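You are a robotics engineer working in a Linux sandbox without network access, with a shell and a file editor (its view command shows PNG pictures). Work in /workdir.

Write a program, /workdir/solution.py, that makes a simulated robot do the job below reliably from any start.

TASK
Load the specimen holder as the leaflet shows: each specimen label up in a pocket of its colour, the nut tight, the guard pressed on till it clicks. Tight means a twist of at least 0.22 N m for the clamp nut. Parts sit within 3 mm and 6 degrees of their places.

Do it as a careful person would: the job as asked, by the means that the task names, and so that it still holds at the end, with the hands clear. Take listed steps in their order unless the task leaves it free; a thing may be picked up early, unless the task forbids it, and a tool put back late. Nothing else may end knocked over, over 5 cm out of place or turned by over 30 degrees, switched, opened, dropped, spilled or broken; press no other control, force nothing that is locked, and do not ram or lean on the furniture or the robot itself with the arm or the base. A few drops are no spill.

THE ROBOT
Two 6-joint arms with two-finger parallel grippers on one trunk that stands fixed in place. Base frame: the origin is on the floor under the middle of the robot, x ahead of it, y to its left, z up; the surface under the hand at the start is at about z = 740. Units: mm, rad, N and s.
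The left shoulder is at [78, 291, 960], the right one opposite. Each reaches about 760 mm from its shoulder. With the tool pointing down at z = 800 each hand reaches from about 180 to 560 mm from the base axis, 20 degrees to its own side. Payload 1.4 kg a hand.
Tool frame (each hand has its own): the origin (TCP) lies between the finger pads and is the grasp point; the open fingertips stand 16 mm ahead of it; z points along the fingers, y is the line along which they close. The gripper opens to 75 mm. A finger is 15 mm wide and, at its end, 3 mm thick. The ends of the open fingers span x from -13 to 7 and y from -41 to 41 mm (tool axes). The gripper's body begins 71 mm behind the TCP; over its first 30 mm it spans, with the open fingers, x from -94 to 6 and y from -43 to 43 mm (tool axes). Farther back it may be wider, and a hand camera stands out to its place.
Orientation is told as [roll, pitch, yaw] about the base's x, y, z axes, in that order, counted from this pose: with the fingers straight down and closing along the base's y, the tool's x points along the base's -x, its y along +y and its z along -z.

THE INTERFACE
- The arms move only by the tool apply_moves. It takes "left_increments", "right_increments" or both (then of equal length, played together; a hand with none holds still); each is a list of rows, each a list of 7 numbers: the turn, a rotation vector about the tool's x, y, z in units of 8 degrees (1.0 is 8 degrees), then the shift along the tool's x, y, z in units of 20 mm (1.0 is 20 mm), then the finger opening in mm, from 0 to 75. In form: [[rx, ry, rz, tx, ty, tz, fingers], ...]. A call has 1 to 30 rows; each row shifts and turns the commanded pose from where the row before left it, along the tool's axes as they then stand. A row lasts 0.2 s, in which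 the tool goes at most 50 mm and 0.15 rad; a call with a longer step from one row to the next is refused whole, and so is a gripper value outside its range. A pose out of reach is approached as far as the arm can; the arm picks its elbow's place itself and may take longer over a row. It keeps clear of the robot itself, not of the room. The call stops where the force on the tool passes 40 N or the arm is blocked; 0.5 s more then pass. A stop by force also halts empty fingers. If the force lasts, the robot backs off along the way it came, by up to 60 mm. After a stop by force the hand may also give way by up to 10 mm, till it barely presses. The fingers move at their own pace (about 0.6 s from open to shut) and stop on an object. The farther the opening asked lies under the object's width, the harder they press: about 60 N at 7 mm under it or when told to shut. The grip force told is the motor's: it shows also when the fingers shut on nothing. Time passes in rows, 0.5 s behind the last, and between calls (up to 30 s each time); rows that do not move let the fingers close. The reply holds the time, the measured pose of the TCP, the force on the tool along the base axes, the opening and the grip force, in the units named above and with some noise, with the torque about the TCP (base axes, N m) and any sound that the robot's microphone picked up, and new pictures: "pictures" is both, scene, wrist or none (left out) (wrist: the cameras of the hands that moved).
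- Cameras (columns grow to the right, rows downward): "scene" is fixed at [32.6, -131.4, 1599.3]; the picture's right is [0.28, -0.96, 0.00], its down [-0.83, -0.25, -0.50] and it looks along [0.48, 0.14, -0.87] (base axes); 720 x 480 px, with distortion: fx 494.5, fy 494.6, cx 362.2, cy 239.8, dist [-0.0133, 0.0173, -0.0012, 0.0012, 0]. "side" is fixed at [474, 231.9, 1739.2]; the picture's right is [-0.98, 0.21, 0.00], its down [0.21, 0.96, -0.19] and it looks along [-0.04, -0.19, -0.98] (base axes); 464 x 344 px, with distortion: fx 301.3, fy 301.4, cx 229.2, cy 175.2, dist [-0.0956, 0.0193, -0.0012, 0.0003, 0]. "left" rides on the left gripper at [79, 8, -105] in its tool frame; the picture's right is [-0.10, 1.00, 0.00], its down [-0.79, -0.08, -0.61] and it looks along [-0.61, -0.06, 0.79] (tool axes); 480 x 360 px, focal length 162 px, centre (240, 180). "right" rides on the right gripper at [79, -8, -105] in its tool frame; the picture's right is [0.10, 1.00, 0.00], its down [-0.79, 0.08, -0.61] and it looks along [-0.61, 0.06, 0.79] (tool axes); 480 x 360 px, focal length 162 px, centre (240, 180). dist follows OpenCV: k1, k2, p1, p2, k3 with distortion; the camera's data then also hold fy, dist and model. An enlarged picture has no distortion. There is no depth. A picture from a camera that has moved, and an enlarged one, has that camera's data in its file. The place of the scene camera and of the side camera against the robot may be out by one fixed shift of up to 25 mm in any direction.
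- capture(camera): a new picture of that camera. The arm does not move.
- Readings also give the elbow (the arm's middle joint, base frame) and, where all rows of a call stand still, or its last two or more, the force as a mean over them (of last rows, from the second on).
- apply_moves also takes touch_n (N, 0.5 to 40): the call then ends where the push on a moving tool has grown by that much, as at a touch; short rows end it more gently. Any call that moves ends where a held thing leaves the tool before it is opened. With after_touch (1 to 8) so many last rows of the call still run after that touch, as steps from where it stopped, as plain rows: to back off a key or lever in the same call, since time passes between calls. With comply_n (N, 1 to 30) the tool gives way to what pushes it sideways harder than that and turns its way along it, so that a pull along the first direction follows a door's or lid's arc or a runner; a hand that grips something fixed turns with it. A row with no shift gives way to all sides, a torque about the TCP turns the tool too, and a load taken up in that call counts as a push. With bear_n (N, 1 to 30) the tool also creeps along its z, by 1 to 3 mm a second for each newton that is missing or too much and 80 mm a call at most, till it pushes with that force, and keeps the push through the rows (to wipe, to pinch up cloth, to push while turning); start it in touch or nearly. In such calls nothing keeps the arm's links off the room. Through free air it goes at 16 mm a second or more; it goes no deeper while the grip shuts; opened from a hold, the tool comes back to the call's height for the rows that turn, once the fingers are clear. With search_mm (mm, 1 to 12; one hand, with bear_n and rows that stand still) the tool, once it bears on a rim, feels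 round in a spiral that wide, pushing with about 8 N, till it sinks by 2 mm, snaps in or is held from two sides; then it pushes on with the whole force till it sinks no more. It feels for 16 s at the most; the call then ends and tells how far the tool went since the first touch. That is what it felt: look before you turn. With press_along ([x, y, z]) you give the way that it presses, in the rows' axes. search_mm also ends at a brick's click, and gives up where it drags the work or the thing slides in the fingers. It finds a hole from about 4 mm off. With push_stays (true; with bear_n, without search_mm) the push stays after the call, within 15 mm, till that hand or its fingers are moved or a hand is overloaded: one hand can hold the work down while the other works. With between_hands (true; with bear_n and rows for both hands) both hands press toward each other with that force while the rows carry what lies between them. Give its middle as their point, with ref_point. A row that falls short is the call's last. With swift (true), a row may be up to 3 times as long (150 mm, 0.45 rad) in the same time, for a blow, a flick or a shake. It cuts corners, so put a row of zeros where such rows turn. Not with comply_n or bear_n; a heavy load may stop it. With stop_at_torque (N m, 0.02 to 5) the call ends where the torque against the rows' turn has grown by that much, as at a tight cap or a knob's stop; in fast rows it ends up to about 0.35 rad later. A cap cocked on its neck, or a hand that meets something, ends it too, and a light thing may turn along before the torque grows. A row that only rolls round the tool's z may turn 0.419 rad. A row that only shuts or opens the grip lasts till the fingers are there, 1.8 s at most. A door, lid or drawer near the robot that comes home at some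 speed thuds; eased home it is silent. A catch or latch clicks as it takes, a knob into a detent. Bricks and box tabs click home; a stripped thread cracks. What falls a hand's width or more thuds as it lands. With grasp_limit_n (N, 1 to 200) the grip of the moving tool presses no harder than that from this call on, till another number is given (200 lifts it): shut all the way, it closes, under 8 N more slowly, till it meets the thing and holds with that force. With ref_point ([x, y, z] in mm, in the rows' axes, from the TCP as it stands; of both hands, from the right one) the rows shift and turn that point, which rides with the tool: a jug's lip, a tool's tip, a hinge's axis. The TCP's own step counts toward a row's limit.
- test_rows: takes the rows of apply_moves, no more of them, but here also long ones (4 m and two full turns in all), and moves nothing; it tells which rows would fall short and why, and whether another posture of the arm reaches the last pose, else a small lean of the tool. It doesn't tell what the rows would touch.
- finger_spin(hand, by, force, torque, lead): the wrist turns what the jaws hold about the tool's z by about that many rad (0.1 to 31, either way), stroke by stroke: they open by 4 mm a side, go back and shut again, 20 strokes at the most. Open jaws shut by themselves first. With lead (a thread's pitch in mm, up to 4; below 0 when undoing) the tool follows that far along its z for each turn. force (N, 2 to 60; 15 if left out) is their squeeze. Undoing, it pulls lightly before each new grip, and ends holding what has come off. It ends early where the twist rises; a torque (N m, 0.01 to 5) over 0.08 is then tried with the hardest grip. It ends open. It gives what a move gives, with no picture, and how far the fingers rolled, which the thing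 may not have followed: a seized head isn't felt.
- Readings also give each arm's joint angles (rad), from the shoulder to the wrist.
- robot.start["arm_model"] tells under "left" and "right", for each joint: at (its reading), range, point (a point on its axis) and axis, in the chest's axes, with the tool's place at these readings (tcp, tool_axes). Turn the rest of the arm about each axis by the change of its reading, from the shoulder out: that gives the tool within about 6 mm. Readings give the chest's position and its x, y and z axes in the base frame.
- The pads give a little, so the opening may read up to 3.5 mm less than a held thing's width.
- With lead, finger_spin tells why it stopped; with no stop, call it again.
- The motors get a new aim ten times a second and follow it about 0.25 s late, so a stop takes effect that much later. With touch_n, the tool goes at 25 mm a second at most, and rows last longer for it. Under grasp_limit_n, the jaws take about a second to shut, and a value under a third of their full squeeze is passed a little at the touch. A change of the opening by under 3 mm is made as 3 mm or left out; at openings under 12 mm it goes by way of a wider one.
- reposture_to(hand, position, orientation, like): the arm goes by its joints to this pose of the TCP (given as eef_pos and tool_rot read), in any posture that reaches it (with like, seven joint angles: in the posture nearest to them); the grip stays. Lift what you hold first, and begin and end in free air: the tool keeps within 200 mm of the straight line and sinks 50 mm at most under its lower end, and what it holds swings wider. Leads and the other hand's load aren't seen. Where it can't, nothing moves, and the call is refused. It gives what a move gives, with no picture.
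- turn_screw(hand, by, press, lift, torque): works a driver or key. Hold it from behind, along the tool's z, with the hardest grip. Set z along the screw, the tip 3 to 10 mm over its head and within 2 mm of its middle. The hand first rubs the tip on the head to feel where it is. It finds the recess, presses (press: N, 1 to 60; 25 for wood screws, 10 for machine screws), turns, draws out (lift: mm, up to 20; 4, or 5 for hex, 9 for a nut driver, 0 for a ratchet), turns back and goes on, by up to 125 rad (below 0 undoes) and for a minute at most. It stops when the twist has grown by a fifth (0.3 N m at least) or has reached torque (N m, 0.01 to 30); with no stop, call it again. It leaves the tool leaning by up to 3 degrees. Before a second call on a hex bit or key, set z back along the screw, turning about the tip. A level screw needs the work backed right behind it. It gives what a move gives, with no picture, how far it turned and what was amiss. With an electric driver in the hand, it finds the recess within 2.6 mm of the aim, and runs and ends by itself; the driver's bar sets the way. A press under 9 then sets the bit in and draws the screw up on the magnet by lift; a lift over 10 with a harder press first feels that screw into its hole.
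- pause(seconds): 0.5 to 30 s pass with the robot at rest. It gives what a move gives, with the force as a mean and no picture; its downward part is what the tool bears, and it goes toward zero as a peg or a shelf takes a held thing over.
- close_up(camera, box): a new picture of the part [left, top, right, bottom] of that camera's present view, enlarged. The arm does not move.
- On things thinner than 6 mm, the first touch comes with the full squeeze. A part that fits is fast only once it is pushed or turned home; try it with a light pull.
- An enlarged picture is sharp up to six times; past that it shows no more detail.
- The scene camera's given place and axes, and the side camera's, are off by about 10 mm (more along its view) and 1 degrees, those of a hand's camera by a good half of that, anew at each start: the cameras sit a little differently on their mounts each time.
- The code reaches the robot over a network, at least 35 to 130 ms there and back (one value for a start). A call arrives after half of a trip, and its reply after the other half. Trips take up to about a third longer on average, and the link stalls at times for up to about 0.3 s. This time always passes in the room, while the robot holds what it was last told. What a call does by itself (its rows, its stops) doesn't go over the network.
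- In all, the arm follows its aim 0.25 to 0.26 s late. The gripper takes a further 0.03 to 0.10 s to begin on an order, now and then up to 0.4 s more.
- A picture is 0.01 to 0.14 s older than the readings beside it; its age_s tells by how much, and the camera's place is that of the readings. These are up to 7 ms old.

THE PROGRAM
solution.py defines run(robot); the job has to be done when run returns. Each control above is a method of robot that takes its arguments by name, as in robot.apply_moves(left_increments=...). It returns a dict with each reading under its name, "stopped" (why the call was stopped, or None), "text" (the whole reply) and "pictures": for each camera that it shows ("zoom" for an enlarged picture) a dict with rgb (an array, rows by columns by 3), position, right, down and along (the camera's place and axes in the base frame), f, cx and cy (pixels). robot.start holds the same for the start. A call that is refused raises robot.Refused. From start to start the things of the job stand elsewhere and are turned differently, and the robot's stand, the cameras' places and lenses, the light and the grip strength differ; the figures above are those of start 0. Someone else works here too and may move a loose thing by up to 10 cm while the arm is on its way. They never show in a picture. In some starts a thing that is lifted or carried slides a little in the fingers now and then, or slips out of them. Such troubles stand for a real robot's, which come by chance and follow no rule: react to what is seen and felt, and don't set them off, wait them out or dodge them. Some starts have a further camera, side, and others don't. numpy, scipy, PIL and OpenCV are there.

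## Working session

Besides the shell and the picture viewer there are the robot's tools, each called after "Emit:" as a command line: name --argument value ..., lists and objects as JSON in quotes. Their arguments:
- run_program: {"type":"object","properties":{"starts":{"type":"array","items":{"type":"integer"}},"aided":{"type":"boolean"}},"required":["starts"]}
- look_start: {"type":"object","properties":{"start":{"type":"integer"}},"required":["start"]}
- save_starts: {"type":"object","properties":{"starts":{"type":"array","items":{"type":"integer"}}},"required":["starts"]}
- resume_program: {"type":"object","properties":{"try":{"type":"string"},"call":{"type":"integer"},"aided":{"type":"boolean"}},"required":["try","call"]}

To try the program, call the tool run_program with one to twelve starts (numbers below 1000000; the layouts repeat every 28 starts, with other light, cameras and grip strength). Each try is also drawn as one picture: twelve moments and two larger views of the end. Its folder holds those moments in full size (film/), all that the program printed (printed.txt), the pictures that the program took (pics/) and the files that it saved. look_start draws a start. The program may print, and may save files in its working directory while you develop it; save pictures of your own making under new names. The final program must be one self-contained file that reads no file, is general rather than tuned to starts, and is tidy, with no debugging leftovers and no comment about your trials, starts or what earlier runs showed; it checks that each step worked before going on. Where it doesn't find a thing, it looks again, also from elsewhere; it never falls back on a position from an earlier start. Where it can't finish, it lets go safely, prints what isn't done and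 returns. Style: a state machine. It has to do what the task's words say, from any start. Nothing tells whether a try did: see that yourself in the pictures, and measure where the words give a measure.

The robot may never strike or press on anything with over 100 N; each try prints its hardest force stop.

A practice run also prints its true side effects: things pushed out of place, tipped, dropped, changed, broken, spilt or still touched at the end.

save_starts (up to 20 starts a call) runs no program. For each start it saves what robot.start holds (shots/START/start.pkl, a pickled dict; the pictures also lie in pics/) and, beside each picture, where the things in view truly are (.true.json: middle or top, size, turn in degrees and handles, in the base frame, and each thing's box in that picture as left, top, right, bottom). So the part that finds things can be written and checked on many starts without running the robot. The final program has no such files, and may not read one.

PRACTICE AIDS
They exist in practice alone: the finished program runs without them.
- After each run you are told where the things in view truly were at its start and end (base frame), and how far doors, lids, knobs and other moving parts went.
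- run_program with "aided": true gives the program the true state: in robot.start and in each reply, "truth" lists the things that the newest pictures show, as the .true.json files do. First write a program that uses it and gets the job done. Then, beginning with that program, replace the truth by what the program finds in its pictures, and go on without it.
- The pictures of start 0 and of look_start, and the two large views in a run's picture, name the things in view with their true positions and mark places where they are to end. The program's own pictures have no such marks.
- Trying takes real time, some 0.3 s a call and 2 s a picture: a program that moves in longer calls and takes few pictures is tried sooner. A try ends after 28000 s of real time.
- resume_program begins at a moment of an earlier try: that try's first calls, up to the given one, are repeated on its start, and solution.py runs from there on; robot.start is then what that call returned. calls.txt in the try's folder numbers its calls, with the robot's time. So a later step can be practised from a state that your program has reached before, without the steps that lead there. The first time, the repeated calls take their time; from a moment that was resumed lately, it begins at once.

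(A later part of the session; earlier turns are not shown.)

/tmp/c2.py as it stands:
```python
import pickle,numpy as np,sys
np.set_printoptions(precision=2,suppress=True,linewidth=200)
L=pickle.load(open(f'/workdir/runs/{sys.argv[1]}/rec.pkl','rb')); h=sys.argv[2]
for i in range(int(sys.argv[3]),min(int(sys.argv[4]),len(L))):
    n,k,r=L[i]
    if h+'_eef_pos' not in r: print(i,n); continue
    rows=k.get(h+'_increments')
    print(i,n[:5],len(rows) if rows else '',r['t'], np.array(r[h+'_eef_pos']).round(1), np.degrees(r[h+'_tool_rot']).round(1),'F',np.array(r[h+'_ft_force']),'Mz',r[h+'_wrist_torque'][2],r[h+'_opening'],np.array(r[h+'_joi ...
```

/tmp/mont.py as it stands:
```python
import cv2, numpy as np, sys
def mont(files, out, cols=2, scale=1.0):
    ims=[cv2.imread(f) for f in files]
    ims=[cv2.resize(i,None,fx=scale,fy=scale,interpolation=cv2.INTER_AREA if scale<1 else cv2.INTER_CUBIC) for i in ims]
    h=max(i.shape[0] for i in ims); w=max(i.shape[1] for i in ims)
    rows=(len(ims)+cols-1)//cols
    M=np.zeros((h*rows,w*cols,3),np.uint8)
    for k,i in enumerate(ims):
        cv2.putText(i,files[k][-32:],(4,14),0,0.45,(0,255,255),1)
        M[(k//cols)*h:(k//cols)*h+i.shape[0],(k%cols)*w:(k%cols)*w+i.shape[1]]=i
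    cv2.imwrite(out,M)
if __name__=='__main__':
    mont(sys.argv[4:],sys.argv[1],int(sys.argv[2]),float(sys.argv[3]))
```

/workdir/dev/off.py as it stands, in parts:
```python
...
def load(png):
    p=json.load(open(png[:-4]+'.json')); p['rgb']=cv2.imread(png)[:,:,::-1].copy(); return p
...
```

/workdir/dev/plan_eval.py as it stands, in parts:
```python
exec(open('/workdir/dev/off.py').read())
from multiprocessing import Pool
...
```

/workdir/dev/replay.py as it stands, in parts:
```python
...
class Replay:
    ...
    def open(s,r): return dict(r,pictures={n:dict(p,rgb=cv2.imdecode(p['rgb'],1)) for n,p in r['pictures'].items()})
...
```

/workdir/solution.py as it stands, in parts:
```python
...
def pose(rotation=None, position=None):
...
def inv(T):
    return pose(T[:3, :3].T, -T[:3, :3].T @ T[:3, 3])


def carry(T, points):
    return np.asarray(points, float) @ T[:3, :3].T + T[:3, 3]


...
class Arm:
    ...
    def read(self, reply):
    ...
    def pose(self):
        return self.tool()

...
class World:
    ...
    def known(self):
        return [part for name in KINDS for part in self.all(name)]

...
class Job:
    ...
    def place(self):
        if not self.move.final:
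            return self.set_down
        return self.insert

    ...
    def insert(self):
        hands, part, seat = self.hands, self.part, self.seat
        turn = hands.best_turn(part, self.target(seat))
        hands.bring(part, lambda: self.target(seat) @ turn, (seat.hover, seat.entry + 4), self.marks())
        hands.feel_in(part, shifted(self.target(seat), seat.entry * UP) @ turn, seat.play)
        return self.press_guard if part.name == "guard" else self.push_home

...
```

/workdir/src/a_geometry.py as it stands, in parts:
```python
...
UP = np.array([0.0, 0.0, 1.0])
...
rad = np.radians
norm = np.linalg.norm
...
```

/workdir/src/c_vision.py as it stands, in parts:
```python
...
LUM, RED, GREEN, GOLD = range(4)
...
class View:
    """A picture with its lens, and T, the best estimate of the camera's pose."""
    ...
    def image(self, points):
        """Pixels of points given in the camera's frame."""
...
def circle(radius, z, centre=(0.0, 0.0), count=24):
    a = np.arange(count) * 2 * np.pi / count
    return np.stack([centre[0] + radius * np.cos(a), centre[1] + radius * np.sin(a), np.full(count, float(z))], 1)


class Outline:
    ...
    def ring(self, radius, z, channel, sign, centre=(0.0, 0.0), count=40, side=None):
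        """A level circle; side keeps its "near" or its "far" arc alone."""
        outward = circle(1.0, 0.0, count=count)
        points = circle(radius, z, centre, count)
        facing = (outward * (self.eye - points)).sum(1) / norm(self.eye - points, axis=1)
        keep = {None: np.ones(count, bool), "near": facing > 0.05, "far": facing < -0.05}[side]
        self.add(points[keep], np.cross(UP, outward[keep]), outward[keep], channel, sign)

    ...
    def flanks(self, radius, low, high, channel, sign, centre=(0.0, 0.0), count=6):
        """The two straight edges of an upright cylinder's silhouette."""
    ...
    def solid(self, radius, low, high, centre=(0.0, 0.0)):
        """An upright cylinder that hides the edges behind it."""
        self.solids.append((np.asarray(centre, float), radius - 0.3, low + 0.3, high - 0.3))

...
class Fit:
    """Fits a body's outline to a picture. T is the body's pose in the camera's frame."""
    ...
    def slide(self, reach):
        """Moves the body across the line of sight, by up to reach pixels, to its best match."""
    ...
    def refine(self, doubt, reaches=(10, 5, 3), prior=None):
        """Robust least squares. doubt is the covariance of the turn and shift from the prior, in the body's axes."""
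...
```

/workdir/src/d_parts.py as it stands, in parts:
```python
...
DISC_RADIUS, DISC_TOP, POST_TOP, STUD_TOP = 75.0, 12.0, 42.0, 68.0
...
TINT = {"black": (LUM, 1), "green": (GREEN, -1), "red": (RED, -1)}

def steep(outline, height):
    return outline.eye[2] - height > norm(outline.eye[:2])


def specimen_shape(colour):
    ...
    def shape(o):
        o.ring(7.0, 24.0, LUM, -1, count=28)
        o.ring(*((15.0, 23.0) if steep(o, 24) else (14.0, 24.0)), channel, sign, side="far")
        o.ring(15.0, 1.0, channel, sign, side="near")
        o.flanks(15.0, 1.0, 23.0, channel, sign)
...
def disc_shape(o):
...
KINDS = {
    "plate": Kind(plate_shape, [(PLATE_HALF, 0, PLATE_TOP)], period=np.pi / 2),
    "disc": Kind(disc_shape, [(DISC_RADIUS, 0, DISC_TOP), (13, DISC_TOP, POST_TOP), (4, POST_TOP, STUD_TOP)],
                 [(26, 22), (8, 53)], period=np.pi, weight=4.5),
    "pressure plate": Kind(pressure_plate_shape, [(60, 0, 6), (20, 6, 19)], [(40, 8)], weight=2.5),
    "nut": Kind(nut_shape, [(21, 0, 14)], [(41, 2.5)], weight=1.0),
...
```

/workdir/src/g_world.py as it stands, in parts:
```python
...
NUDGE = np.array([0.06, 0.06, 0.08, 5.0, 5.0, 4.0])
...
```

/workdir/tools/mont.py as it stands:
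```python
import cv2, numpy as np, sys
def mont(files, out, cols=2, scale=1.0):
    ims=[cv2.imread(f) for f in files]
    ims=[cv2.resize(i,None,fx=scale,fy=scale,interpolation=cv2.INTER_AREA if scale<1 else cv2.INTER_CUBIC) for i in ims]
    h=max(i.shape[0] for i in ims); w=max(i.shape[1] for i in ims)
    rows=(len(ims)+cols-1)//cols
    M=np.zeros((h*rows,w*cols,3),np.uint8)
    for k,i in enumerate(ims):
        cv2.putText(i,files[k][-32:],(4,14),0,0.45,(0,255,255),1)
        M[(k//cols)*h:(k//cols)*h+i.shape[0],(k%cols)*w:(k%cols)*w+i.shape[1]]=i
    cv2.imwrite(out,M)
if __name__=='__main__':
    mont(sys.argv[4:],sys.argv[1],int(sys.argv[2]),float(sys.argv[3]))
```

Emit:
run_program --starts '[17,18,16,4]'

```text
start 17: the program ran to its end; ended at 246 s after 136 calls; force stops 0; side effects: none; picture: runs/029_start17/film.png
truly, at the start (base frame, mm): loading plate middle [567.0, -10.0, 753.0], turned -119.0 degrees; holder disc middle [745.0, 168.0, 774.0], turned -81.0 degrees; black specimen middle [340.0, -155.0, 752.0], turned -110.0 degrees; green specimen middle [465.0, -174.0, 752.0], turned -176.0 degrees; red specimen middle [323.0, -91.0, 752.0], turned 10.0 degrees; black specimen middle [415.0, -82.0, 752.0], turned -76.0 degrees; green specimen middle [323.0, 4.0, 752.0], turned 54.0 degrees; red specimen middle [380.0, 129.0, 752.0], turned -135.0 degrees; pressure plate middle [579.0, 266.0, 749.0], turned -129.0 degrees; clamp nut middle [410.0, -208.0, 747.0], turned 42.0 degrees; thread guard middle [723.0, -46.0, 750.0], turned 149.0 degrees; black plug middle [206.0, -238.0, 747.0], turned 45.0 degrees; red plug middle [146.0, -151.0, 747.0], turned 45.0 degrees; blue plug middle [221.0, -296.0, 747.0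], turned 45.0 degrees; rectifier middle [311.0, -431.0, 791.0], turned -135.0 degrees
truly, at the end (base frame, mm): loading plate middle [567.0, -10.0, 753.0], turned -119.0 degrees; holder disc middle [686.0, 145.0, 774.0], turned -80.0 degrees; black specimen middle [340.0, -155.0, 752.0], turned -110.0 degrees; green specimen middle [465.0, -174.0, 752.0], turned -176.0 degrees; red specimen middle [323.0, -91.0, 752.0], turned 10.0 degrees; black specimen middle [415.0, -82.0, 752.0], turned -76.0 degrees; green specimen middle [323.0, 4.0, 752.0], turned 54.0 degrees; red specimen middle [380.0, 129.0, 752.0], turned -135.0 degrees; pressure plate middle [579.0, 266.0, 749.0], turned -129.0 degrees; clamp nut middle [410.0, -208.0, 747.0], turned 42.0 degrees; thread guard middle [405.0, 53.0, 750.0], turned 168.0 degrees; rectifier middle [311.0, -431.0, 791.0], turned -135.0 degrees; blue plug middle [221.0, -296.0, 747.0], turned 45.0 degrees; black plug middle [206.0, -238.0, 747.0], turned 45.0 degrees; red plug middle [146.0, -151.0, 747.0], turned 45.0 degrees; hull cell middle [152.0, -562.0, 811.0], turned -135.0 degrees
Trouble: the disc is not held as it should be
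Trouble: the disc is not held as it should be
Trouble: the disc is not held as it should be
Trouble: the disc is not held as it should be
Trouble: the disc is not held as it should be
Trouble: the disc is not held as it should be
Trouble: the disc is not held as it should be
Trouble: the disc is not held as it should be
Trouble: the disc is not held as it should be
Trouble: the disc is not held as it should be
Trouble: the disc is not held as it should be
Trouble: the disc is not held as it should be
Not done: disc, black, black, green, green, red, red, pressure plate, nut, guard, tightening the nut
calls 136 t 246 cpu 57

start 18: the program ran to its end; ended at 928 s after 443 calls; force stops 0; side effects: none; picture: runs/029_start18/film.png
truly, at the start (base frame, mm): loading plate middle [559.0, 23.0, 753.0], turned -96.0 degrees; holder disc middle [524.0, 247.0, 774.0], turned 86.0 degrees; black specimen middle [645.0, 154.0, 752.0], turned 42.0 degrees; green specimen middle [419.0, -107.0, 752.0], turned -31.0 degrees; red specimen middle [417.0, -38.0, 752.0], turned -138.0 degrees; black specimen middle [338.0, 32.0, 752.0], turned 173.0 degrees; green specimen middle [513.0, -223.0, 752.0], turned 2.0 degrees; red specimen middle [544.0, -138.0, 752.0], turned -109.0 degrees; pressure plate middle [359.0, 179.0, 749.0], turned -179.0 degrees; clamp nut middle [346.0, -213.0, 747.0], turned 172.0 degrees; thread guard middle [691.0, 49.0, 750.0], turned -136.0 degrees; red plug middle [360.0, -353.0, 747.0], turned 90.0 degrees; yellow plug middle [412.0, -473.0, 747.0], turned 90.0 degrees; black plug middle [464.0, -373.0, 747.0], turned 90.0 degrees; blue plug middle [516.0, -403.0, 747.0], turned 90.0 degrees
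truly, at the end (base frame, mm): loading plate middle [559.0, 23.0, 753.0], turned -96.0 degrees; holder disc middle [558.0, 23.0, 791.0], turned 84.0 degrees; black specimen middle [553.0, -26.0, 772.0], turned 57.0 degrees; green specimen middle [518.0, 53.0, 772.0], turned -7.0 degrees; red specimen middle [512.0, 3.0, 772.0], turned -144.0 degrees; black specimen middle [564.0, 73.0, 772.0], turned 177.0 degrees; green specimen middle [599.0, -6.0, 772.0], turned 106.0 degrees; red specimen middle [604.0, 44.0, 772.0], turned -134.0 degrees; pressure plate middle [558.0, 24.0, 793.0], turned 115.0 degrees; clamp nut middle [558.0, 23.0, 810.0], turned -146.0 degrees; thread guard middle [558.0, 23.0, 829.0], turned -162.0 degrees; red plug middle [360.0, -353.0, 747.0], turned 90.0 degrees; black plug middle [464.0, -373.0, 747.0], turned 90.0 degrees; yellow plug middle [412.0, -473.0, 747.0], turned 90.0 degrees; blue plug middle [516.0, -403.0, 747.0], turned 90.0 degrees
Trouble: the guard is not where it was
The holder is loaded.
calls 443 t 928 cpu 72

start 16: the program ran to its end; ended at 1245 s after 583 calls; force stops 0; side effects: none; picture: runs/029_start16/film.png
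truly, at the start (base frame, mm): loading plate middle [615.0, -59.0, 753.0], turned -133.0 degrees; holder disc middle [760.0, 95.0, 774.0], turned 126.0 degrees; black specimen middle [499.0, 150.0, 752.0], turned 73.0 degrees; green specimen middle [458.0, -124.0, 752.0], turned 24.0 degrees; red specimen middle [479.0, -279.0, 752.0], turned -5.0 degrees; black specimen middle [310.0, -112.0, 752.0], turned -63.0 degrees; green specimen middle [364.0, -82.0, 752.0], turned -59.0 degrees; red specimen middle [532.0, -177.0, 752.0], turned -45.0 degrees; pressure plate middle [659.0, 250.0, 749.0], turned 28.0 degrees; clamp nut middle [448.0, 7.0, 747.0], turned -46.0 degrees; thread guard middle [341.0, 5.0, 750.0], turned 95.0 degrees; red plug middle [217.0, -151.0, 747.0], turned 45.0 degrees; black plug middle [276.0, -238.0, 747.0], turned 45.0 degrees; blue plug middle [292.0, -296.0, 747.0], turned 45.0 degrees; yellow plug middle [169.0, -272.0, 747.0], turned 45.0 degrees; rectifier middle [382.0, -431.0, 791.0], turned -135.0 degrees
truly, at the end (base frame, mm): loading plate middle [615.0, -59.0, 753.0], turned -133.0 degrees; holder disc middle [615.0, -59.0, 791.0], turned 46.0 degrees; black specimen middle [649.0, -23.0, 772.0], turned 61.0 degrees; green specimen middle [629.0, -107.0, 772.0], turned 52.0 degrees; red specimen middle [567.0, -47.0, 772.0], turned 102.0 degrees; black specimen middle [580.0, -95.0, 772.0], turned 13.0 degrees; green specimen middle [601.0, -11.0, 772.0], turned -43.0 degrees; red specimen middle [664.0, -71.0, 772.0], turned -51.0 degrees; pressure plate middle [615.0, -59.0, 793.0], turned 4.0 degrees; clamp nut middle [615.0, -59.0, 810.0], turned -95.0 degrees; thread guard middle [615.0, -59.0, 829.0], turned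 102.0 degrees; blue plug middle [292.0, -296.0, 747.0], turned 45.0 degrees; black plug middle [276.0, -238.0, 747.0], turned 45.0 degrees; yellow plug middle [169.0, -272.0, 747.0], turned 45.0 degrees; rectifier middle [382.0, -431.0, 791.0], turned -135.0 degrees; red plug middle [217.0, -151.0, 747.0], turned 45.0 degrees
Trouble: the black is not where it was
Trouble: the black does not go in
Trouble: the black does not go in
Trouble: the black is not held as it should be
Trouble: the black is not held as it should be
Trouble: the black is not held as it should be
The holder is loaded.
calls 583 t 1245 cpu 87

start 4: the program ran to its end; ended at 483 s after 250 calls; force stops 0; side effects: none; picture: runs/029_start4/film.png
truly, at the start (base frame, mm): loading plate middle [573.0, 34.0, 753.0], turned 88.0 degrees; holder disc middle [583.0, 280.0, 774.0], turned -117.0 degrees; black specimen middle [330.0, -224.0, 752.0], turned -33.0 degrees; green specimen middle [611.0, -113.0, 752.0], turned 87.0 degrees; red specimen middle [418.0, -98.0, 752.0], turned 77.0 degrees; black specimen middle [428.0, -272.0, 752.0], turned -21.0 degrees; green specimen middle [486.0, -171.0, 752.0], turned -135.0 degrees; red specimen middle [552.0, -268.0, 752.0], turned -103.0 degrees; pressure plate middle [377.0, 204.0, 749.0], turned 129.0 degrees; clamp nut middle [579.0, -168.0, 747.0], turned 101.0 degrees; thread guard middle [410.0, -36.0, 750.0], turned 111.0 degrees; yellow plug middle [412.0, -473.0, 747.0], turned 90.0 degrees; red plug middle [360.0, -353.0, 747.0], turned 90.0 degrees; black plug middle [464.0, -373.0, 747.0], turned 90.0 degrees; blue plug middle [516.0, -403.0, 747.0], turned 90.0 degrees; hull cell middle [655.0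, -640.0, 811.0], turned -90.0 degrees
truly, at the end (base frame, mm): loading plate middle [573.0, 34.0, 753.0], turned 88.0 degrees; holder disc middle [573.0, 34.0, 791.0], turned 88.0 degrees; black specimen middle [574.0, 84.0, 772.0], turned 35.0 degrees; green specimen middle [615.0, 8.0, 772.0], turned 155.0 degrees; red specimen middle [529.0, 11.0, 772.0], turned 85.0 degrees; black specimen middle [571.0, -16.0, 772.0], turned 97.0 degrees; green specimen middle [530.0, 60.0, 772.0], turned -139.0 degrees; red specimen middle [381.0, 54.0, 752.0], turned -14.0 degrees; pressure plate middle [377.0, 204.0, 749.0], turned 129.0 degrees; clamp nut middle [579.0, -168.0, 747.0], turned 101.0 degrees; thread guard middle [410.0, -36.0, 750.0], turned 111.0 degrees; red plug middle [360.0, -353.0, 747.0], turned 90.0 degrees; black plug middle [464.0, -373.0, 747.0], turned 90.0 degrees
Trouble: the red is not held as it should be
Trouble: the red is not held as it should be
Trouble: the red is not held as it should be
Trouble: the red is not held as it should be
Trouble: the red is not held as it should be
Trouble: the red is not held as it should be
Trouble: the red is not held as it should be
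Trouble: the red is not held as it should be
Trouble: the red is not held as it should be
Trouble: the red is not held as it should be
Trouble: the red is not held as it should be
Trouble: the red is not held as it should be
Not done: red, pressure plate, nut, guard, tightening the nut
calls 250 t 483 cpu 51
```

```bash
cd /workdir && python dev/brief.py 029 | sed 's/<<Trouble: the \([a-z]*\) is not held as it should be>>/<H>/g' | cut -c1-1100; grep -n "PICK disc" -A22 runs/029_start17/log.txt | head -40
```

```text
029_start4 disL30 taps3 blaR35 taps2 blaL35  [69] disc: chi 53 moved [ 0.3 5.4 -1.3] greR35  [87] disc: chi 47 moved [-0.1 -5.3 -0.4] gre>R30 greL35 redR25 taps2 redR45 NF [176] red(held): sup 0.53 n 55 NF [178] red(held): sup 0.31 n 35 <H> NF [182] red(held): sup 0.46 n 39 NF [184] red(held): sup 0.44 n 18 <H> NF [188] red(held): sup 0.39 n 66 NF [190] red(held): sup 0.00 n 0 <H> NF [194] red(held): sup 0.27 n 70 NF [196] red(held): sup 0.27 n 66 <H> NF [200] red(held): sup 0.33 n 67 NF [202] red(held): sup 0.49 n 68 <H> NF [206] red(held): sup 0.35 n 69 NF [208] red(held): sup 0.49 n 68 <H> NF [212] red(held): sup 0.32 n 66 NF [214] red(held): sup 0.30 n 66 <H> NF [218] red(held): sup 0.33 n 66 NF [220] red(held): sup 0.30 n 66 <H> NF [224] red(held): sup 0.34 n 65 NF [226] red(held): sup 0.27 n 66 <H> NF [230] red(held): sup 0.34 n 67 NF [232] red(held): sup 0.27 n 66 <H> NF [236] red(held): sup 0.36 n 67 NF [238] red(held): sup 0.28 n 67 <H> NF [242] red(held): sup 0.34 n 67 NF [244] red(held): sup 0.30 n 67 <H> <<Not done: red, pressure plate, nut, guard, tightening the nut>>
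029_start16 dis>L65 disL53 blaR25 taps2 blaR45 NF [85] black: sup 0.03 n 79 <<Trouble: the black is not where it was>> blaL50  [102] black(held): chi 41 moved [-4.8 5.7 -0.4] taps16 <<Trouble: the black does not go in>>  [126] black(held): chi 56 moved [-1.2 -1. 3. ] taps16 <<Trouble: the black does not go in>> NF [153] black(held): sup 0.42 n 66 NF [155] black(held): sup 0.35 n 65 <H> NF [159] black(held): sup 0.38 n 65 NF [161] black(held): sup 0.34 n 65 <H> NF [165] black(held): sup 0.17 n 78 NF [167] black(held): sup 0.29 n 78 <H> NF [171] black(held): sup 0.35 n 78 blaR45 NF [193] black(held): sup 0.58 n 50 greR35 taps2 greL40 taps2 redR35 taps2 redR45 NF [281] red(held): sup 0.29 n 52 pre>L35 preR35 nutR35 nutR50 nut:turns 6.20 z 46.0 twists [0.15, 0.14, 0.17, 0.3, 0.42, 0.18] last 0.63 guaR35 NF [569] disc: sup 0.00 n 7 NF [571] plate: sup 0.00 n 5 NF [571] disc: sup 0.00 n 6 [574]blocked [576] heard: snap [576]blocked <<The holder is loaded.>>
029_start17 gua>R53 dis>L55 NF [61] disc(held): sup 0.19 n 279 NF [63] disc(held): sup 0.17 n 271 <H> NF [67] disc(held): sup 0.20 n 282 NF [69] disc(held): sup 0.19 n 277 <H> NF [73] disc(held): sup 0.18 n 280 NF [75] disc(held): sup 0.18 n 274 <H> NF [79] disc(held): sup 0.21 n 280 NF [81] disc(held): sup 0.18 n 280 <H> NF [85] disc(held): sup 0.20 n 280 NF [87] disc(held): sup 0.19 n 278 <H> NF [91] disc(held): sup 0.18 n 280 NF [93] disc(held): sup 0.20 n 274 <H> NF [97] disc(held): sup 0.19 n 279 NF [99] disc(held): sup 0.17 n 268 <H> NF [103] disc(held): sup 0.19 n 280 NF [105] disc(held): sup 0.20 n 280 <H> NF [109] disc(held): sup 0.20 n 280 NF [111] disc(held): sup 0.18 n 279 <H> NF [115] disc(held): sup 0.19 n 236 NF [117] disc(held): sup 0.18 n 272 <H> NF [121] disc(held): sup 0.19 n 280 NF [123] disc(held): sup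 0.20 n 281 <H> NF [127] disc(held): sup 0.19 n 280 NF [129] disc(held): sup 0.19 n 279 <H> [131]stopped: stopped in row 6 (left hand): the force on the tool changed b <<Not done: disc, black, black, green, green, red, red, pressure plate, nut, guard, tighteni>>
029_start18 gua>L45 NF [17] guard: sup 0.20 n 50 <<Trouble: the guard is not where it was>> disL25 taps10 blaL25 blaL35 greL20 greR40 redR25 taps2 redL40 preL25 taps3 nutL35 nutL45 nut:turns 6.52 z 46.5 twists [0.11, 0.18, 0.13, 0.24, 0.37, 0.52] last 0.63 guaL40 NF [424] plate: sup 0.00 n 7 NF [424] disc: sup 0.00 n 8 NF [426] plate: sup 0.00 n 3 NF [426] disc: sup 0.00 n 3 taps2 [434]blocked [436] heard: snap [436]blocked NF [442] nut: sup 0.58 n 50 <<The holder is loaded.>>
37:PICK disc [743.4 166.5] left grip (26, 22) tilt 55 az 350 cost 25.3 final False t 103
38-  [54] disc: sup 0.92 n 232 chi 6 moved [-0.4  6.   5.2]
39-  [56] disc: sup 0.88 n 255 chi 1 moved [-0.3  0.2  0.3]
40-  [56] settle [0.6 1.5 2.3] 0.4deg
41-  [58] settle [-1.   1.4  0. ] 0.3deg -> [-1.   0.2 -1.3] 0.2deg in 1
42-== set_down [59] t 136
43-  [61] disc(held): sup 0.19 n 279 NOT FOUND
44-  [63] disc(held): sup 0.17 n 271 NOT FOUND
45-Trouble: the disc is not held as it should be
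46-== recover [63] t 142
47-== search [65] t 145
48-== set_down [65] t 145
49-  [67] disc(held): sup 0.20 n 282 NOT FOUND
50-  [69] disc(held): sup 0.19 n 277 NOT FOUND
51-Trouble: the disc is not held as it should be
52-== recover [69] t 150
53-== search [71] t 153
54-== set_down [71] t 153
55-  [73] disc(held): sup 0.18 n 280 NOT FOUND
56-  [75] disc(held): sup 0.18 n 274 NOT FOUND
57-Trouble: the disc is not held as it should be
58-== recover [75] t 158
59-== search [77] t 161
```

```bash
cd /workdir && python tools/mont.py /tmp/m.png 3 0.62 runs/029_start17/o056.jpg runs/029_start17/o061.jpg runs/029_start17/o063.jpg runs/029_start4/o176.jpg runs/029_start4/o178.jpg runs/029_start4/o196.jpg runs/029_start16/o102.jpg runs/029_start16/o126.jpg runs/029_start16/o153.jpg; python /tmp/c2.py 029_start17 left 56 64;  python /tmp/c2.py 029_start4 right 170 179; sed -n '/PICK black.*left/,/Trouble/p' runs/029_start16/log.txt | head -22
```

```text
56 close_up
57 apply 10 132.7 [737.2 170.5 774.5] [  1.3 -55.1 -13.1] F [-0.8 -0.1  2.7] Mz 0.11 43.9 [1.33 0.78 0.07] 
58 apply 7 134.7 [737.  169.1 773.2] [  0.8 -55.2 -13.2] F [ 0.7 -1.3  1.7] Mz 0.16 43.9 [1.33 0.78 0.06] 
59 apply 1 135.7 [737.1 169.  773.1] [  0.8 -55.3 -13.2] F [ 2.7 -0.1  2.7] Mz 0.13 25.5 [1.33 0.78 0.06] 
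60 apply 15 139.3 [679.3 147.  806.7] [  0.3 -54.5 -12.9] F [11.4 -3.1 -7.4] Mz -0.1 25.5 [ 1.02  1.28 -0.1 ] 
61 close_up
62 apply 8 141.9 [677.4 148.1 779.9] [  0.8 -54.4 -12.9] F [ 0.2  1.  -2.1] Mz -0.1 25.5 [ 1.07  1.29 -0.17] 
63 close_up
170 close_up
171 apply 9 365.1 [ 548.5 -264.3  787.5] [  3.7 -44.2 -43.1] F [0.8 1.7 2.6] Mz 0.08 47.6 [0.72 1.78 0.08] 
172 close_up
173 apply 8 367.5 [ 547.7 -264.7  767.8] [  3.8 -44.2 -43.2] F [0.2 0.7 3.4] Mz 0.1 47.6 [0.76 1.79 0.02] 
174 apply 1 368.6 [ 548.1 -265.1  767.8] [  3.9 -44.4 -43.4] F [1.3 0.3 2.2] Mz 0.03 28.6 [0.76 1.8  0.01] 
175 apply 27 374.8 [609.1  52.2 828.6] [  3.3 -45.7  34.9] F [0.9 0.8 3.3] Mz -0.1 28.6 [1.16 0.79 0.39] 
176 close_up
177 apply 7 377.1 [609.8  53.6 803.1] [  3.3 -45.8  35. ] F [2.  0.  1.8] Mz -0.1 28.6 [1.2  0.82 0.32] 
178 close_up
PICK black [598.1 178.1] left grip (30, 12.5) tilt 50 az 0 cost 21.9 final True t 192
  [94] black: sup 1.00 n 78 chi 1 moved [-0.6  1.  -1.3]
  [96] black: sup 0.96 n 78 chi 1 moved [-0.6 -0.2 -0.7]
  [96] settle [-0.3 -0.6  2.5] 0.3deg
  [97] settle [-0.2 -0.3  0.2] 0.0deg
  [100] plate: sup 1.00 n 38 chi 1 moved [-0.1 -1.1  0.8]
  [100] disc: sup 0.94 n 237 chi 4 moved [ 0.3  0.8 -0.1]
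  [100] black(held): sup 0.72 n 65 chi 1 moved [ 0.5 -0.4 -0.3]
  [102] plate: sup 0.88 n 33 chi 2 moved [-0.6 -0.1 -0.3]
  [102] disc: sup 0.87 n 197 chi 1 moved [-0.   0.1  0.4]
  [102] black(held): sup 0.71 n 65 chi 41 moved [-4.8  5.7 -0.4]
  [106] settle [-6.2  8.7 -4.5] 5.4deg -> [-0.9 -0.2 -1. ] 2.7deg in 4
  [107] pressed (): off [-0.1 -4.   5.1] lean 0.7 F [ 0.4 -0.9  2.8]
  [108] pressed (): off [-0.2 -2.5  4.8] lean 0.5 F [-1.  -0.   3.3]
  [109] pressed (): off [-0.7 -2.9  4.6] lean 0.5 F [-3.3  0.8  3.1]
  [110] pressed (): off [-1.4 -3.5  6.3] lean 0.3 F [-1.4 -0.3  3.2]
  [111] pressed (): off [ 1.8 -5.   7. ] lean 0.8 F [ 0.3 -0.6  2.6]
  [112] pressed (): off [ 2.8 -2.   5.3] lean 0.8 F [-0.5 -0.6  3.3]
  [113] pressed (): off [ 2.7 -0.1  5.1] lean 0.8 F [-2.2  1.5  3.6]
  [114] pressed (): off [2.4 0.9 5. ] lean 0.7 F [-6.9  4.   4.3]
  [115] pressed (): off [0.7 0.5 6.2] lean 0.4 F [-4.2  2.5  4.4]
  [116] pressed (): off [ 3.9 -0.5  6.8] lean 0.9 F [-2.   2.3  3.6]
```

View /tmp/m.png

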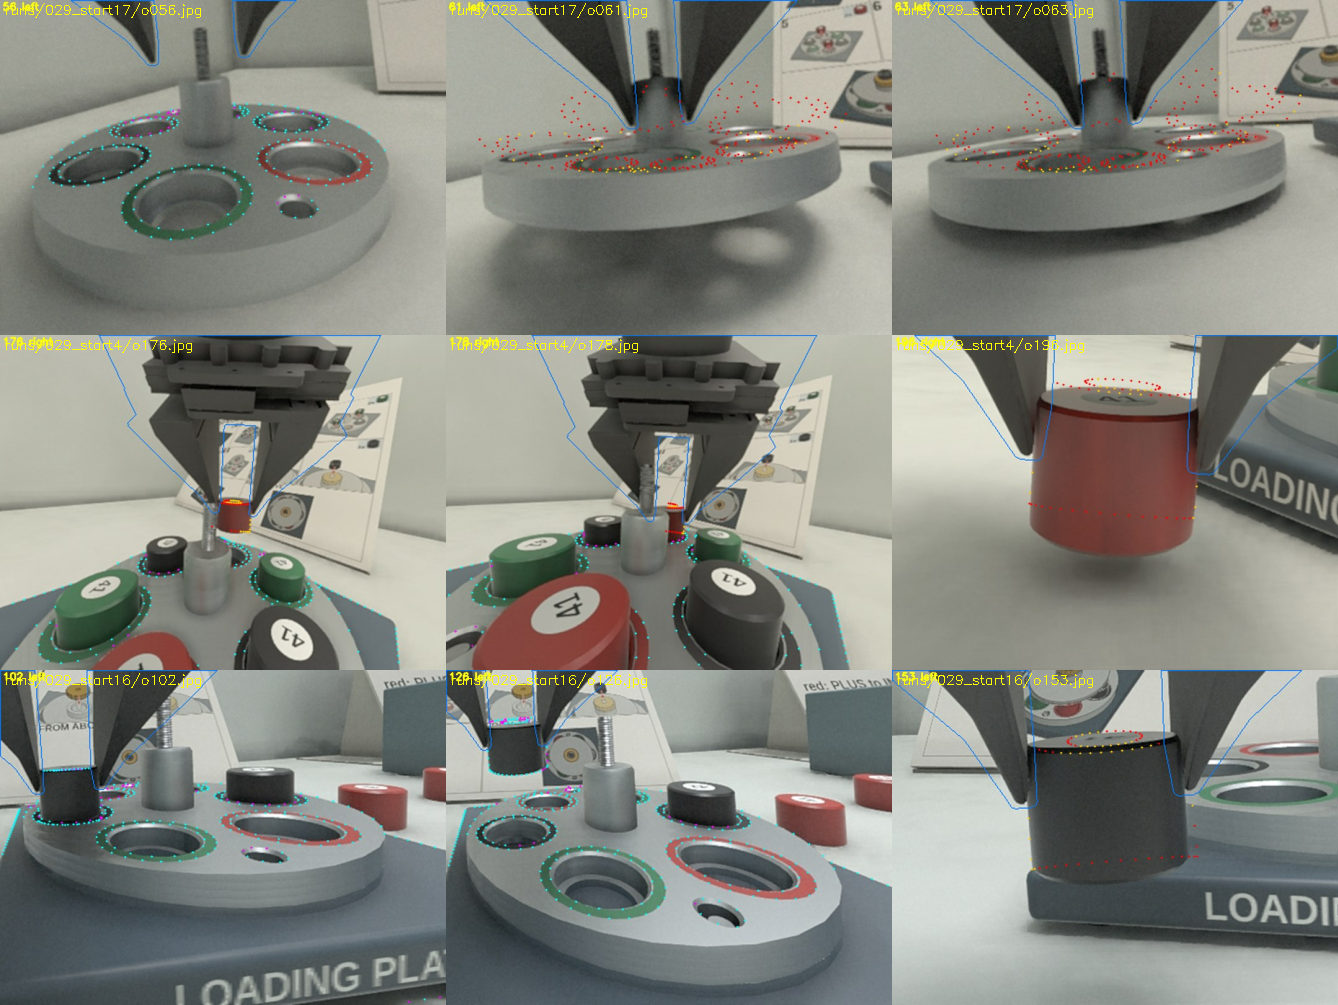

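```bash
cd /workdir && sed -n 1,92p src/c_vision.py; cat > dev/dump.py <<'E'
# python dev/dump.py RUN... : stores each measure() of the runs in /tmp/ms/RUN.pkl
import sys,io,os,contextlib,pickle
sys.path.insert(0,'/workdir/dev'); from replay import Replay
import numpy as np, cv2
from multiprocessing import Pool
def one(run):
    cv2.setNumThreads(1); out=[]
    g={}; f=f'/workdir/runs/{run}/solution.py'; exec(compile(open(f).read(),f,'exec'),g); g['_D']['save']=False
    V,W=g['View'],g['World']; oi,om=V.__init__,W.measure; inv,carry=g['inv'],g['carry']
    def init(s,picture,white=None): oi(s,picture,white); s.pic=dict(picture,rgb=cv2.imencode('.png',picture['rgb'])[1]); s.w0=white
    def measure(s,view,part,*a,**k):
        T,doubt=s.belief.doubt(lambda: inv(view.camera.pose())@part.pose(),view.camera.unknowns+part.unknowns); back=inv(part.pose())
        rec=dict(run=run,n=s.robot.n,pic=view.pic,white=view.w0,hidden=cv2.imencode('.png',view.hidden)[1],name=part.name,T=T,doubt=doubt,held=part.held,table=part.parent is None,
                 others=[(carry(back,o.pose()[:3,3]),o.kind.solids) for o in s.known() if o is not part],place=part.place.value.copy(),cam=view.T.copy(),pin=part.pin_yaw)
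        rec['ok']=ok=om(s,view,part,*a,**k); rec['after']=inv(view.camera.pose())@part.pose(); out.append(rec); return ok
    V.__init__,W.measure=init,measure
    os.makedirs('/tmp/rp'+run,exist_ok=True); os.chdir('/tmp/rp'+run)
    with contextlib.redirect_stdout(io.StringIO()): g['run'](Replay(run))
    pickle.dump(out,open(f'/tmp/ms/{run}.pkl','wb')); return run,len(out)
os.makedirs('/tmp/ms',exist_ok=True)
print(Pool(2).map(one,sys.argv[1:],1))
E
timeout 560 python dev/dump.py 029_start4 029_start16 029_start17 029_start18 027_start0 027_start3 027_start6
```

```text
# ----------------------------------------------------------------------------
# Pictures, and fitting an outline to them
# ----------------------------------------------------------------------------

LUM, RED, GREEN, GOLD = range(4)
CHANNELS = np.array([[0.33, 0.34, 0.33], [1, -0.6, -0.4], [-1.2, 1.2, 0], [0.5, 0.5, -1]], np.float32)


class View:
    """A picture with its lens, and T, the best estimate of the camera's pose."""

    def __init__(self, picture, white=None):
        self.rgb = np.asarray(picture["rgb"], np.float32)
        self.height, self.width = self.rgb.shape[:2]
        self.f = np.array([picture["f"], picture.get("fy", picture["f"])])
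        self.centre = np.array([picture["cx"], picture["cy"]]) - 0.5
        self.dist = np.array(picture["dist"], float) if picture.get("dist") is not None else np.zeros(5)
        self.told = from_axes([picture["right"], picture["down"], picture["along"]], picture["position"])
        self.T = self.told.copy()
        self.white = self.table_colour() if white is None else white
        self.hidden = np.zeros((self.height, self.width), np.uint8)
        self.maps = (self.rgb / self.white) @ CHANNELS.T
        self.smooth = cv2.GaussianBlur(self.maps, (0, 0), 0.9)
        self.gx = cv2.Sobel(self.smooth, cv2.CV_32F, 1, 0) / 8
        self.gy = cv2.Sobel(self.smooth, cv2.CV_32F, 0, 1) / 8

    def table_colour(self):
        pixels = self.rgb[::3, ::3].reshape(-1, 3)
        level = pixels.mean(1)
        bright = (level >= np.percentile(level, 70)) & (level <= np.percentile(level, 95))
        return np.maximum(np.median(pixels[bright], 0), 1.0)

    def image(self, points):
        """Pixels of points given in the camera's frame."""
        xy = points[..., :2] / np.maximum(points[..., 2:], 1.0)
        if self.dist.any():
            k1, k2, p1, p2, k3 = self.dist
            x, y = xy[..., 0], xy[..., 1]
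            r2 = np.minimum(x * x + y * y, 1.5)
            k = 1 + r2 * (k1 + r2 * (k2 + r2 * k3))
            xy = np.stack([x * k + 2 * p1 * x * y + p2 * (r2 + 2 * x * x),
                           y * k + p1 * (r2 + 2 * y * y) + 2 * p2 * x * y], -1)
        return xy * self.f + self.centre

    def project(self, points):
        return self.image(carry(inv(self.T), points))

    def bearing(self, pixel):
        """Unit direction of a pixel in the camera's frame."""
        xy = (np.asarray(pixel, float) - self.centre) / self.f
        for _ in range(8 if self.dist.any() else 0):
            xy = xy + (pixel - self.image(np.append(xy, 1.0))) / self.f
        return unit(np.append(xy, 1.0))

    def at_height(self, pixel, z):
        ray = self.T[:3, :3] @ self.bearing(pixel)
        return self.T[:3, 3] + ray * (z - self.T[2, 3]) / min(ray[2], -0.02)

    def shows(self, pixels, border=2):
        u, v = np.rint(pixels[..., 0]).astype(int), np.rint(pixels[..., 1]).astype(int)
        inside = (u >= border) & (u < self.width - border) & (v >= border) & (v < self.height - border)
        return inside & (self.hidden[v.clip(0, self.height - 1), u.clip(0, self.width - 1)] == 0)

    def cover(self, points, mask, grow=0.0):
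        """Paints the convex outline of points (camera frame) into a mask."""
        pixels = self.image(points).clip(-4000, 4000).astype(np.float32)
        hull = np.rint(cv2.convexHull(pixels) * 8).astype(np.int32)
        cv2.fillConvexPoly(mask, hull, 1, shift=3)
        if grow >= 0.5:
            cv2.polylines(mask, [hull], True, 1, int(round(2 * grow)), shift=3)
        return mask


def sample(layers, pixels):
    pixels = np.asarray(pixels, np.float32)
    return cv2.remap(layers, pixels[..., 0], pixels[..., 1], cv2.INTER_LINEAR, borderMode=cv2.BORDER_REPLICATE)


def circle(radius, z, centre=(0.0, 0.0), count=24):
    a = np.arange(count) * 2 * np.pi / count
    return np.stack([centre[0] + radius * np.cos(a), centre[1] + radius * np.sin(a), np.full(count, float(z))], 1)


class Outline:
    """The edges of a body as seen from the point eye, in the body's frame.

    Each sample is a row: point (3), tangent (3), outward direction (3), the channel that
    shows the edge, and the sign of that channel's step outward (0: either).
    """

    def __init__(self, eye):
        self.eye, self.rows, self.solids = eye, [], []
[('029_start4', 100), ('029_start16', 183), ('029_start17', 30), ('029_start18', 145), ('027_start0', 128), ('027_start3', 154), ('027_start6', 131)]
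```

```bash
cd /workdir && cat > dev/ms.py <<'E'
# helpers for the dumped measures
exec(open('/workdir/dev/off.py').read())
import glob
def records(pat='*'):
    return [r for f in sorted(glob.glob(f'/tmp/ms/{pat}.pkl')) for r in pickle.load(open(f,'rb'))]
def view_of(r):
    v=View(dict(r['pic'],rgb=cv2.imdecode(r['pic']['rgb'],1)),r['white']); v.hidden=cv2.imdecode(r['hidden'],0); return v
def shape_of(r,base=None):
    def shape(o):
        (base or KINDS[r['name']].shape)(o)
        for c,solids in r['others']:
            for radius,low,high in solids if norm(c)<220 else (): o.solid(radius,c[2]+low,c[2]+high,c[:2])
    return shape
def elevation(r):
    e=inv(r['T'])[:3,3]; return np.degrees(np.arctan2(e[2]-KINDS[r['name']].solids[0][2],norm(e[:2])))
def first_fit(r,v,base=None):
    T=r['T']; wide=1.5*r['doubt']+np.diag(0.1*NUDGE)**2; spread=v.f[0]/norm(T[:3,3])*np.sqrt(np.linalg.eigvalsh(wide[3:,3:])[-1])
    return Fit(v,shape_of(r,base),T).slide(2.5*spread+2).refine(wide,(min(0.5*spread,10)+3,4,3),T)
def crop(r,v,f=None,size=200,label=''):
    k=KINDS[r['name']]; c=v.image(carry(r['T'],k.solids[0][2]/2*UP)); h=v.f[0]/r['T'][2,3]*k.radius*1.6; s=size/(2*h)
    M=np.array([[-s,0,size/2+s*c[0]],[0,-s,size/2+s*c[1]]]); im=cv2.warpAffine((255*(v.rgb[:,:,::-1]/255.)**0.7).astype(np.uint8),M,(size,size),flags=cv2.INTER_CUBIC)
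    if f is not None and f.count>=10:
        for p,ok in zip(v.image(carry(f.T,f.rows[:,:3]))@M[:,:2].T+M[:,2],f.found): cv2.circle(im,tuple(np.rint(p*8).astype(int)),7,(255,255,0) if ok else (255,0,255),-1,cv2.LINE_AA,3)
    cv2.putText(im,label,(2,11),0,0.4,(0,255,255),1); return im
def sheet(ims,cols,path):
    ims=ims+[0*ims[0]]*(-len(ims)%cols); cv2.imwrite(path,np.vstack([np.hstack(ims[i:i+cols]) for i in range(0,len(ims),cols)]))
E
cat > /tmp/e1.py <<'E'
exec(open('/workdir/dev/ms.py').read())
R=[r for r in records() if r['name'] in TINT and r['held'] and elevation(r)<24 and not (r['run']=='029_start4' and r['n']>180) and not (r['run']=='029_start16' and 101<r['n']<175)]
R.sort(key=elevation); ims=[]
for r in R[:35]:
    v=view_of(r); f=first_fit(r,v); ims.append(crop(r,v,None,190,f"{r['run'][2:3]}.{r['run'][9:]}:{r['n']} e{elevation(r):.0f} {f.support:.2f}/{f.count}"))
print(len(R)); sheet(ims,7,'/tmp/m.png')
E
python /tmp/e1.py
```

```text
43
```

View /tmp/m.png

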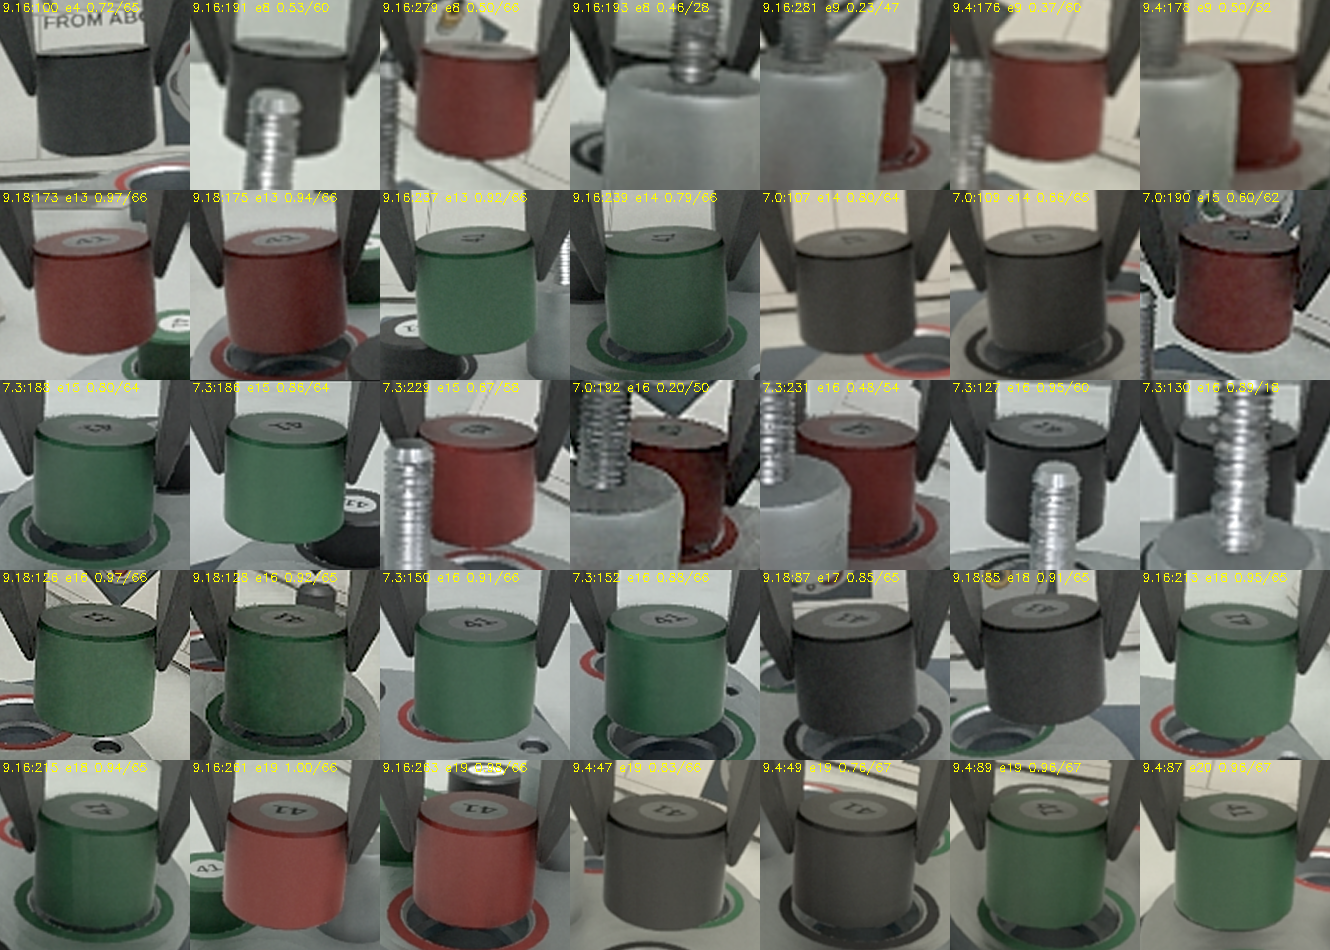

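```bash
cd /workdir && python - <<'E'
def sub(p,a,b):
    s=open(p).read(); assert s.count(a)==1,(p,a,s.count(a)); open(p,'w').write(s.replace(a,b))
p='src/d_parts.py'
sub(p,'''def steep(outline, height):
    return outline.eye[2] - height > norm(outline.eye[:2])
''','''def steep(outline, height, angle=45.0):
    """Whether a face at this height is seen from more than so many degrees above."""
    return outline.eye[2] - height > norm(outline.eye[:2]) * np.tan(rad(angle))
''')
sub(p,'''        o.ring(7.0, 24.0, LUM, -1, count=28)
        o.ring(*((15.0, 23.0) if steep(o, 24) else (14.0, 24.0)), channel, sign, side="far")
''','''        if steep(o, 24, 18):
            o.ring(7.0, 24.0, LUM, -1, count=28)
            o.ring(*((15.0, 23.0) if steep(o, 24) else (14.0, 24.0)), channel, sign, side="far")
        else:
            o.ring(14.0, 24.0, LUM, -1, side="near")
            o.ring(14.0, 24.0, LUM, 1, side="far", count=28 if steep(o, 24, 6) else 0)
''')
E
cat > /tmp/e1.py <<'E'
exec(open('/workdir/dev/ms.py').read())
R=[r for r in records() if r['name'] in TINT and elevation(r)<19 and not (r['run']=='029_start4' and r['n']>180) and not (r['run']=='029_start16' and 103<r['n']<175)]
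R.sort(key=elevation); ims=[]
for r in R[:42]:
    v=view_of(r); f=first_fit(r,v); d=r['cam'][:3,:3]@(f.T-r['T'])[:3,3]; ims.append(crop(r,v,f,190,f"{r['n']} e{elevation(r):.0f} {f.support:.2f}/{f.count} d{norm(d):.1f}"))
print(len(R)); sheet(ims,7,'/tmp/m.png')
E
python /tmp/e1.py
```

```text
39
```

View /tmp/m.png

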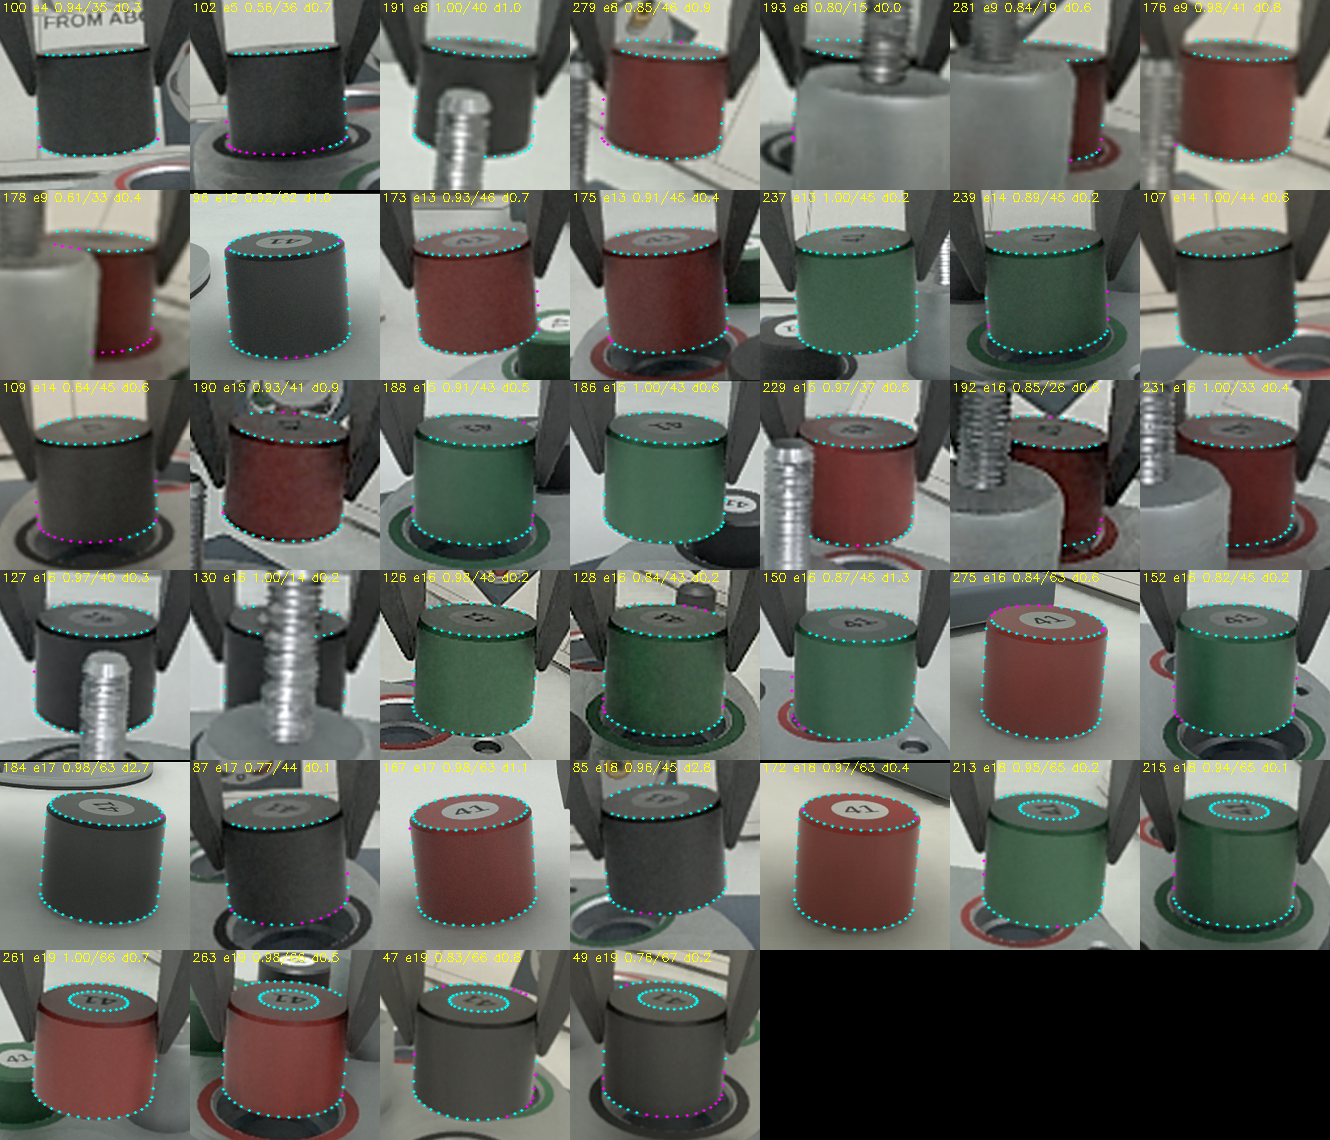

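```bash
cd /workdir && python - <<'E'
def sub(p,a,b):
    s=open(p).read(); assert s.count(a)==1,(p,a,s.count(a)); open(p,'w').write(s.replace(a,b))
p='src/d_parts.py'
sub(p,'''            o.ring(14.0, 24.0, LUM, 1, side="far", count=28 if steep(o, 24, 6) else 0)
''','''            if steep(o, 24, 6):
                o.ring(14.0, 24.0, LUM, 1, count=28, side="far")
''')
E
cat > /tmp/e1.py <<'E'
exec(open('/workdir/dev/ms.py').read())
R=[r for r in records() if r['name']=='disc' and r['held'] and not (r['run']=='029_start17' and r['n']>64)]
R.sort(key=elevation); ims=[]
def base(o):
    disc_shape(o)
    o.ring(DISC_RADIUS,0.5,LUM,0,count=60,side='near'); o.ring(DISC_RADIUS,12,LUM,0,count=60,side='near')
    o.flanks(13,13,40,LUM,0,count=8); o.flanks(4,43,67,LUM,0,count=8)
for r in R[:12]:
    v=view_of(r); r['T']=r['after']; f=first_fit(r,v,base); d=r['cam'][:3,:3]@(f.T-r['T'])[:3,3]; ims.append(crop(r,v,f,440,f"{r['run']} {r['n']} e{elevation(r):.0f} {f.support:.2f}/{f.count} d{norm(d):.1f}")[70:360])
print(len(R)); sheet(ims,3,'/tmp/m.png')
E
python /tmp/e1.py
```

```text
16
```

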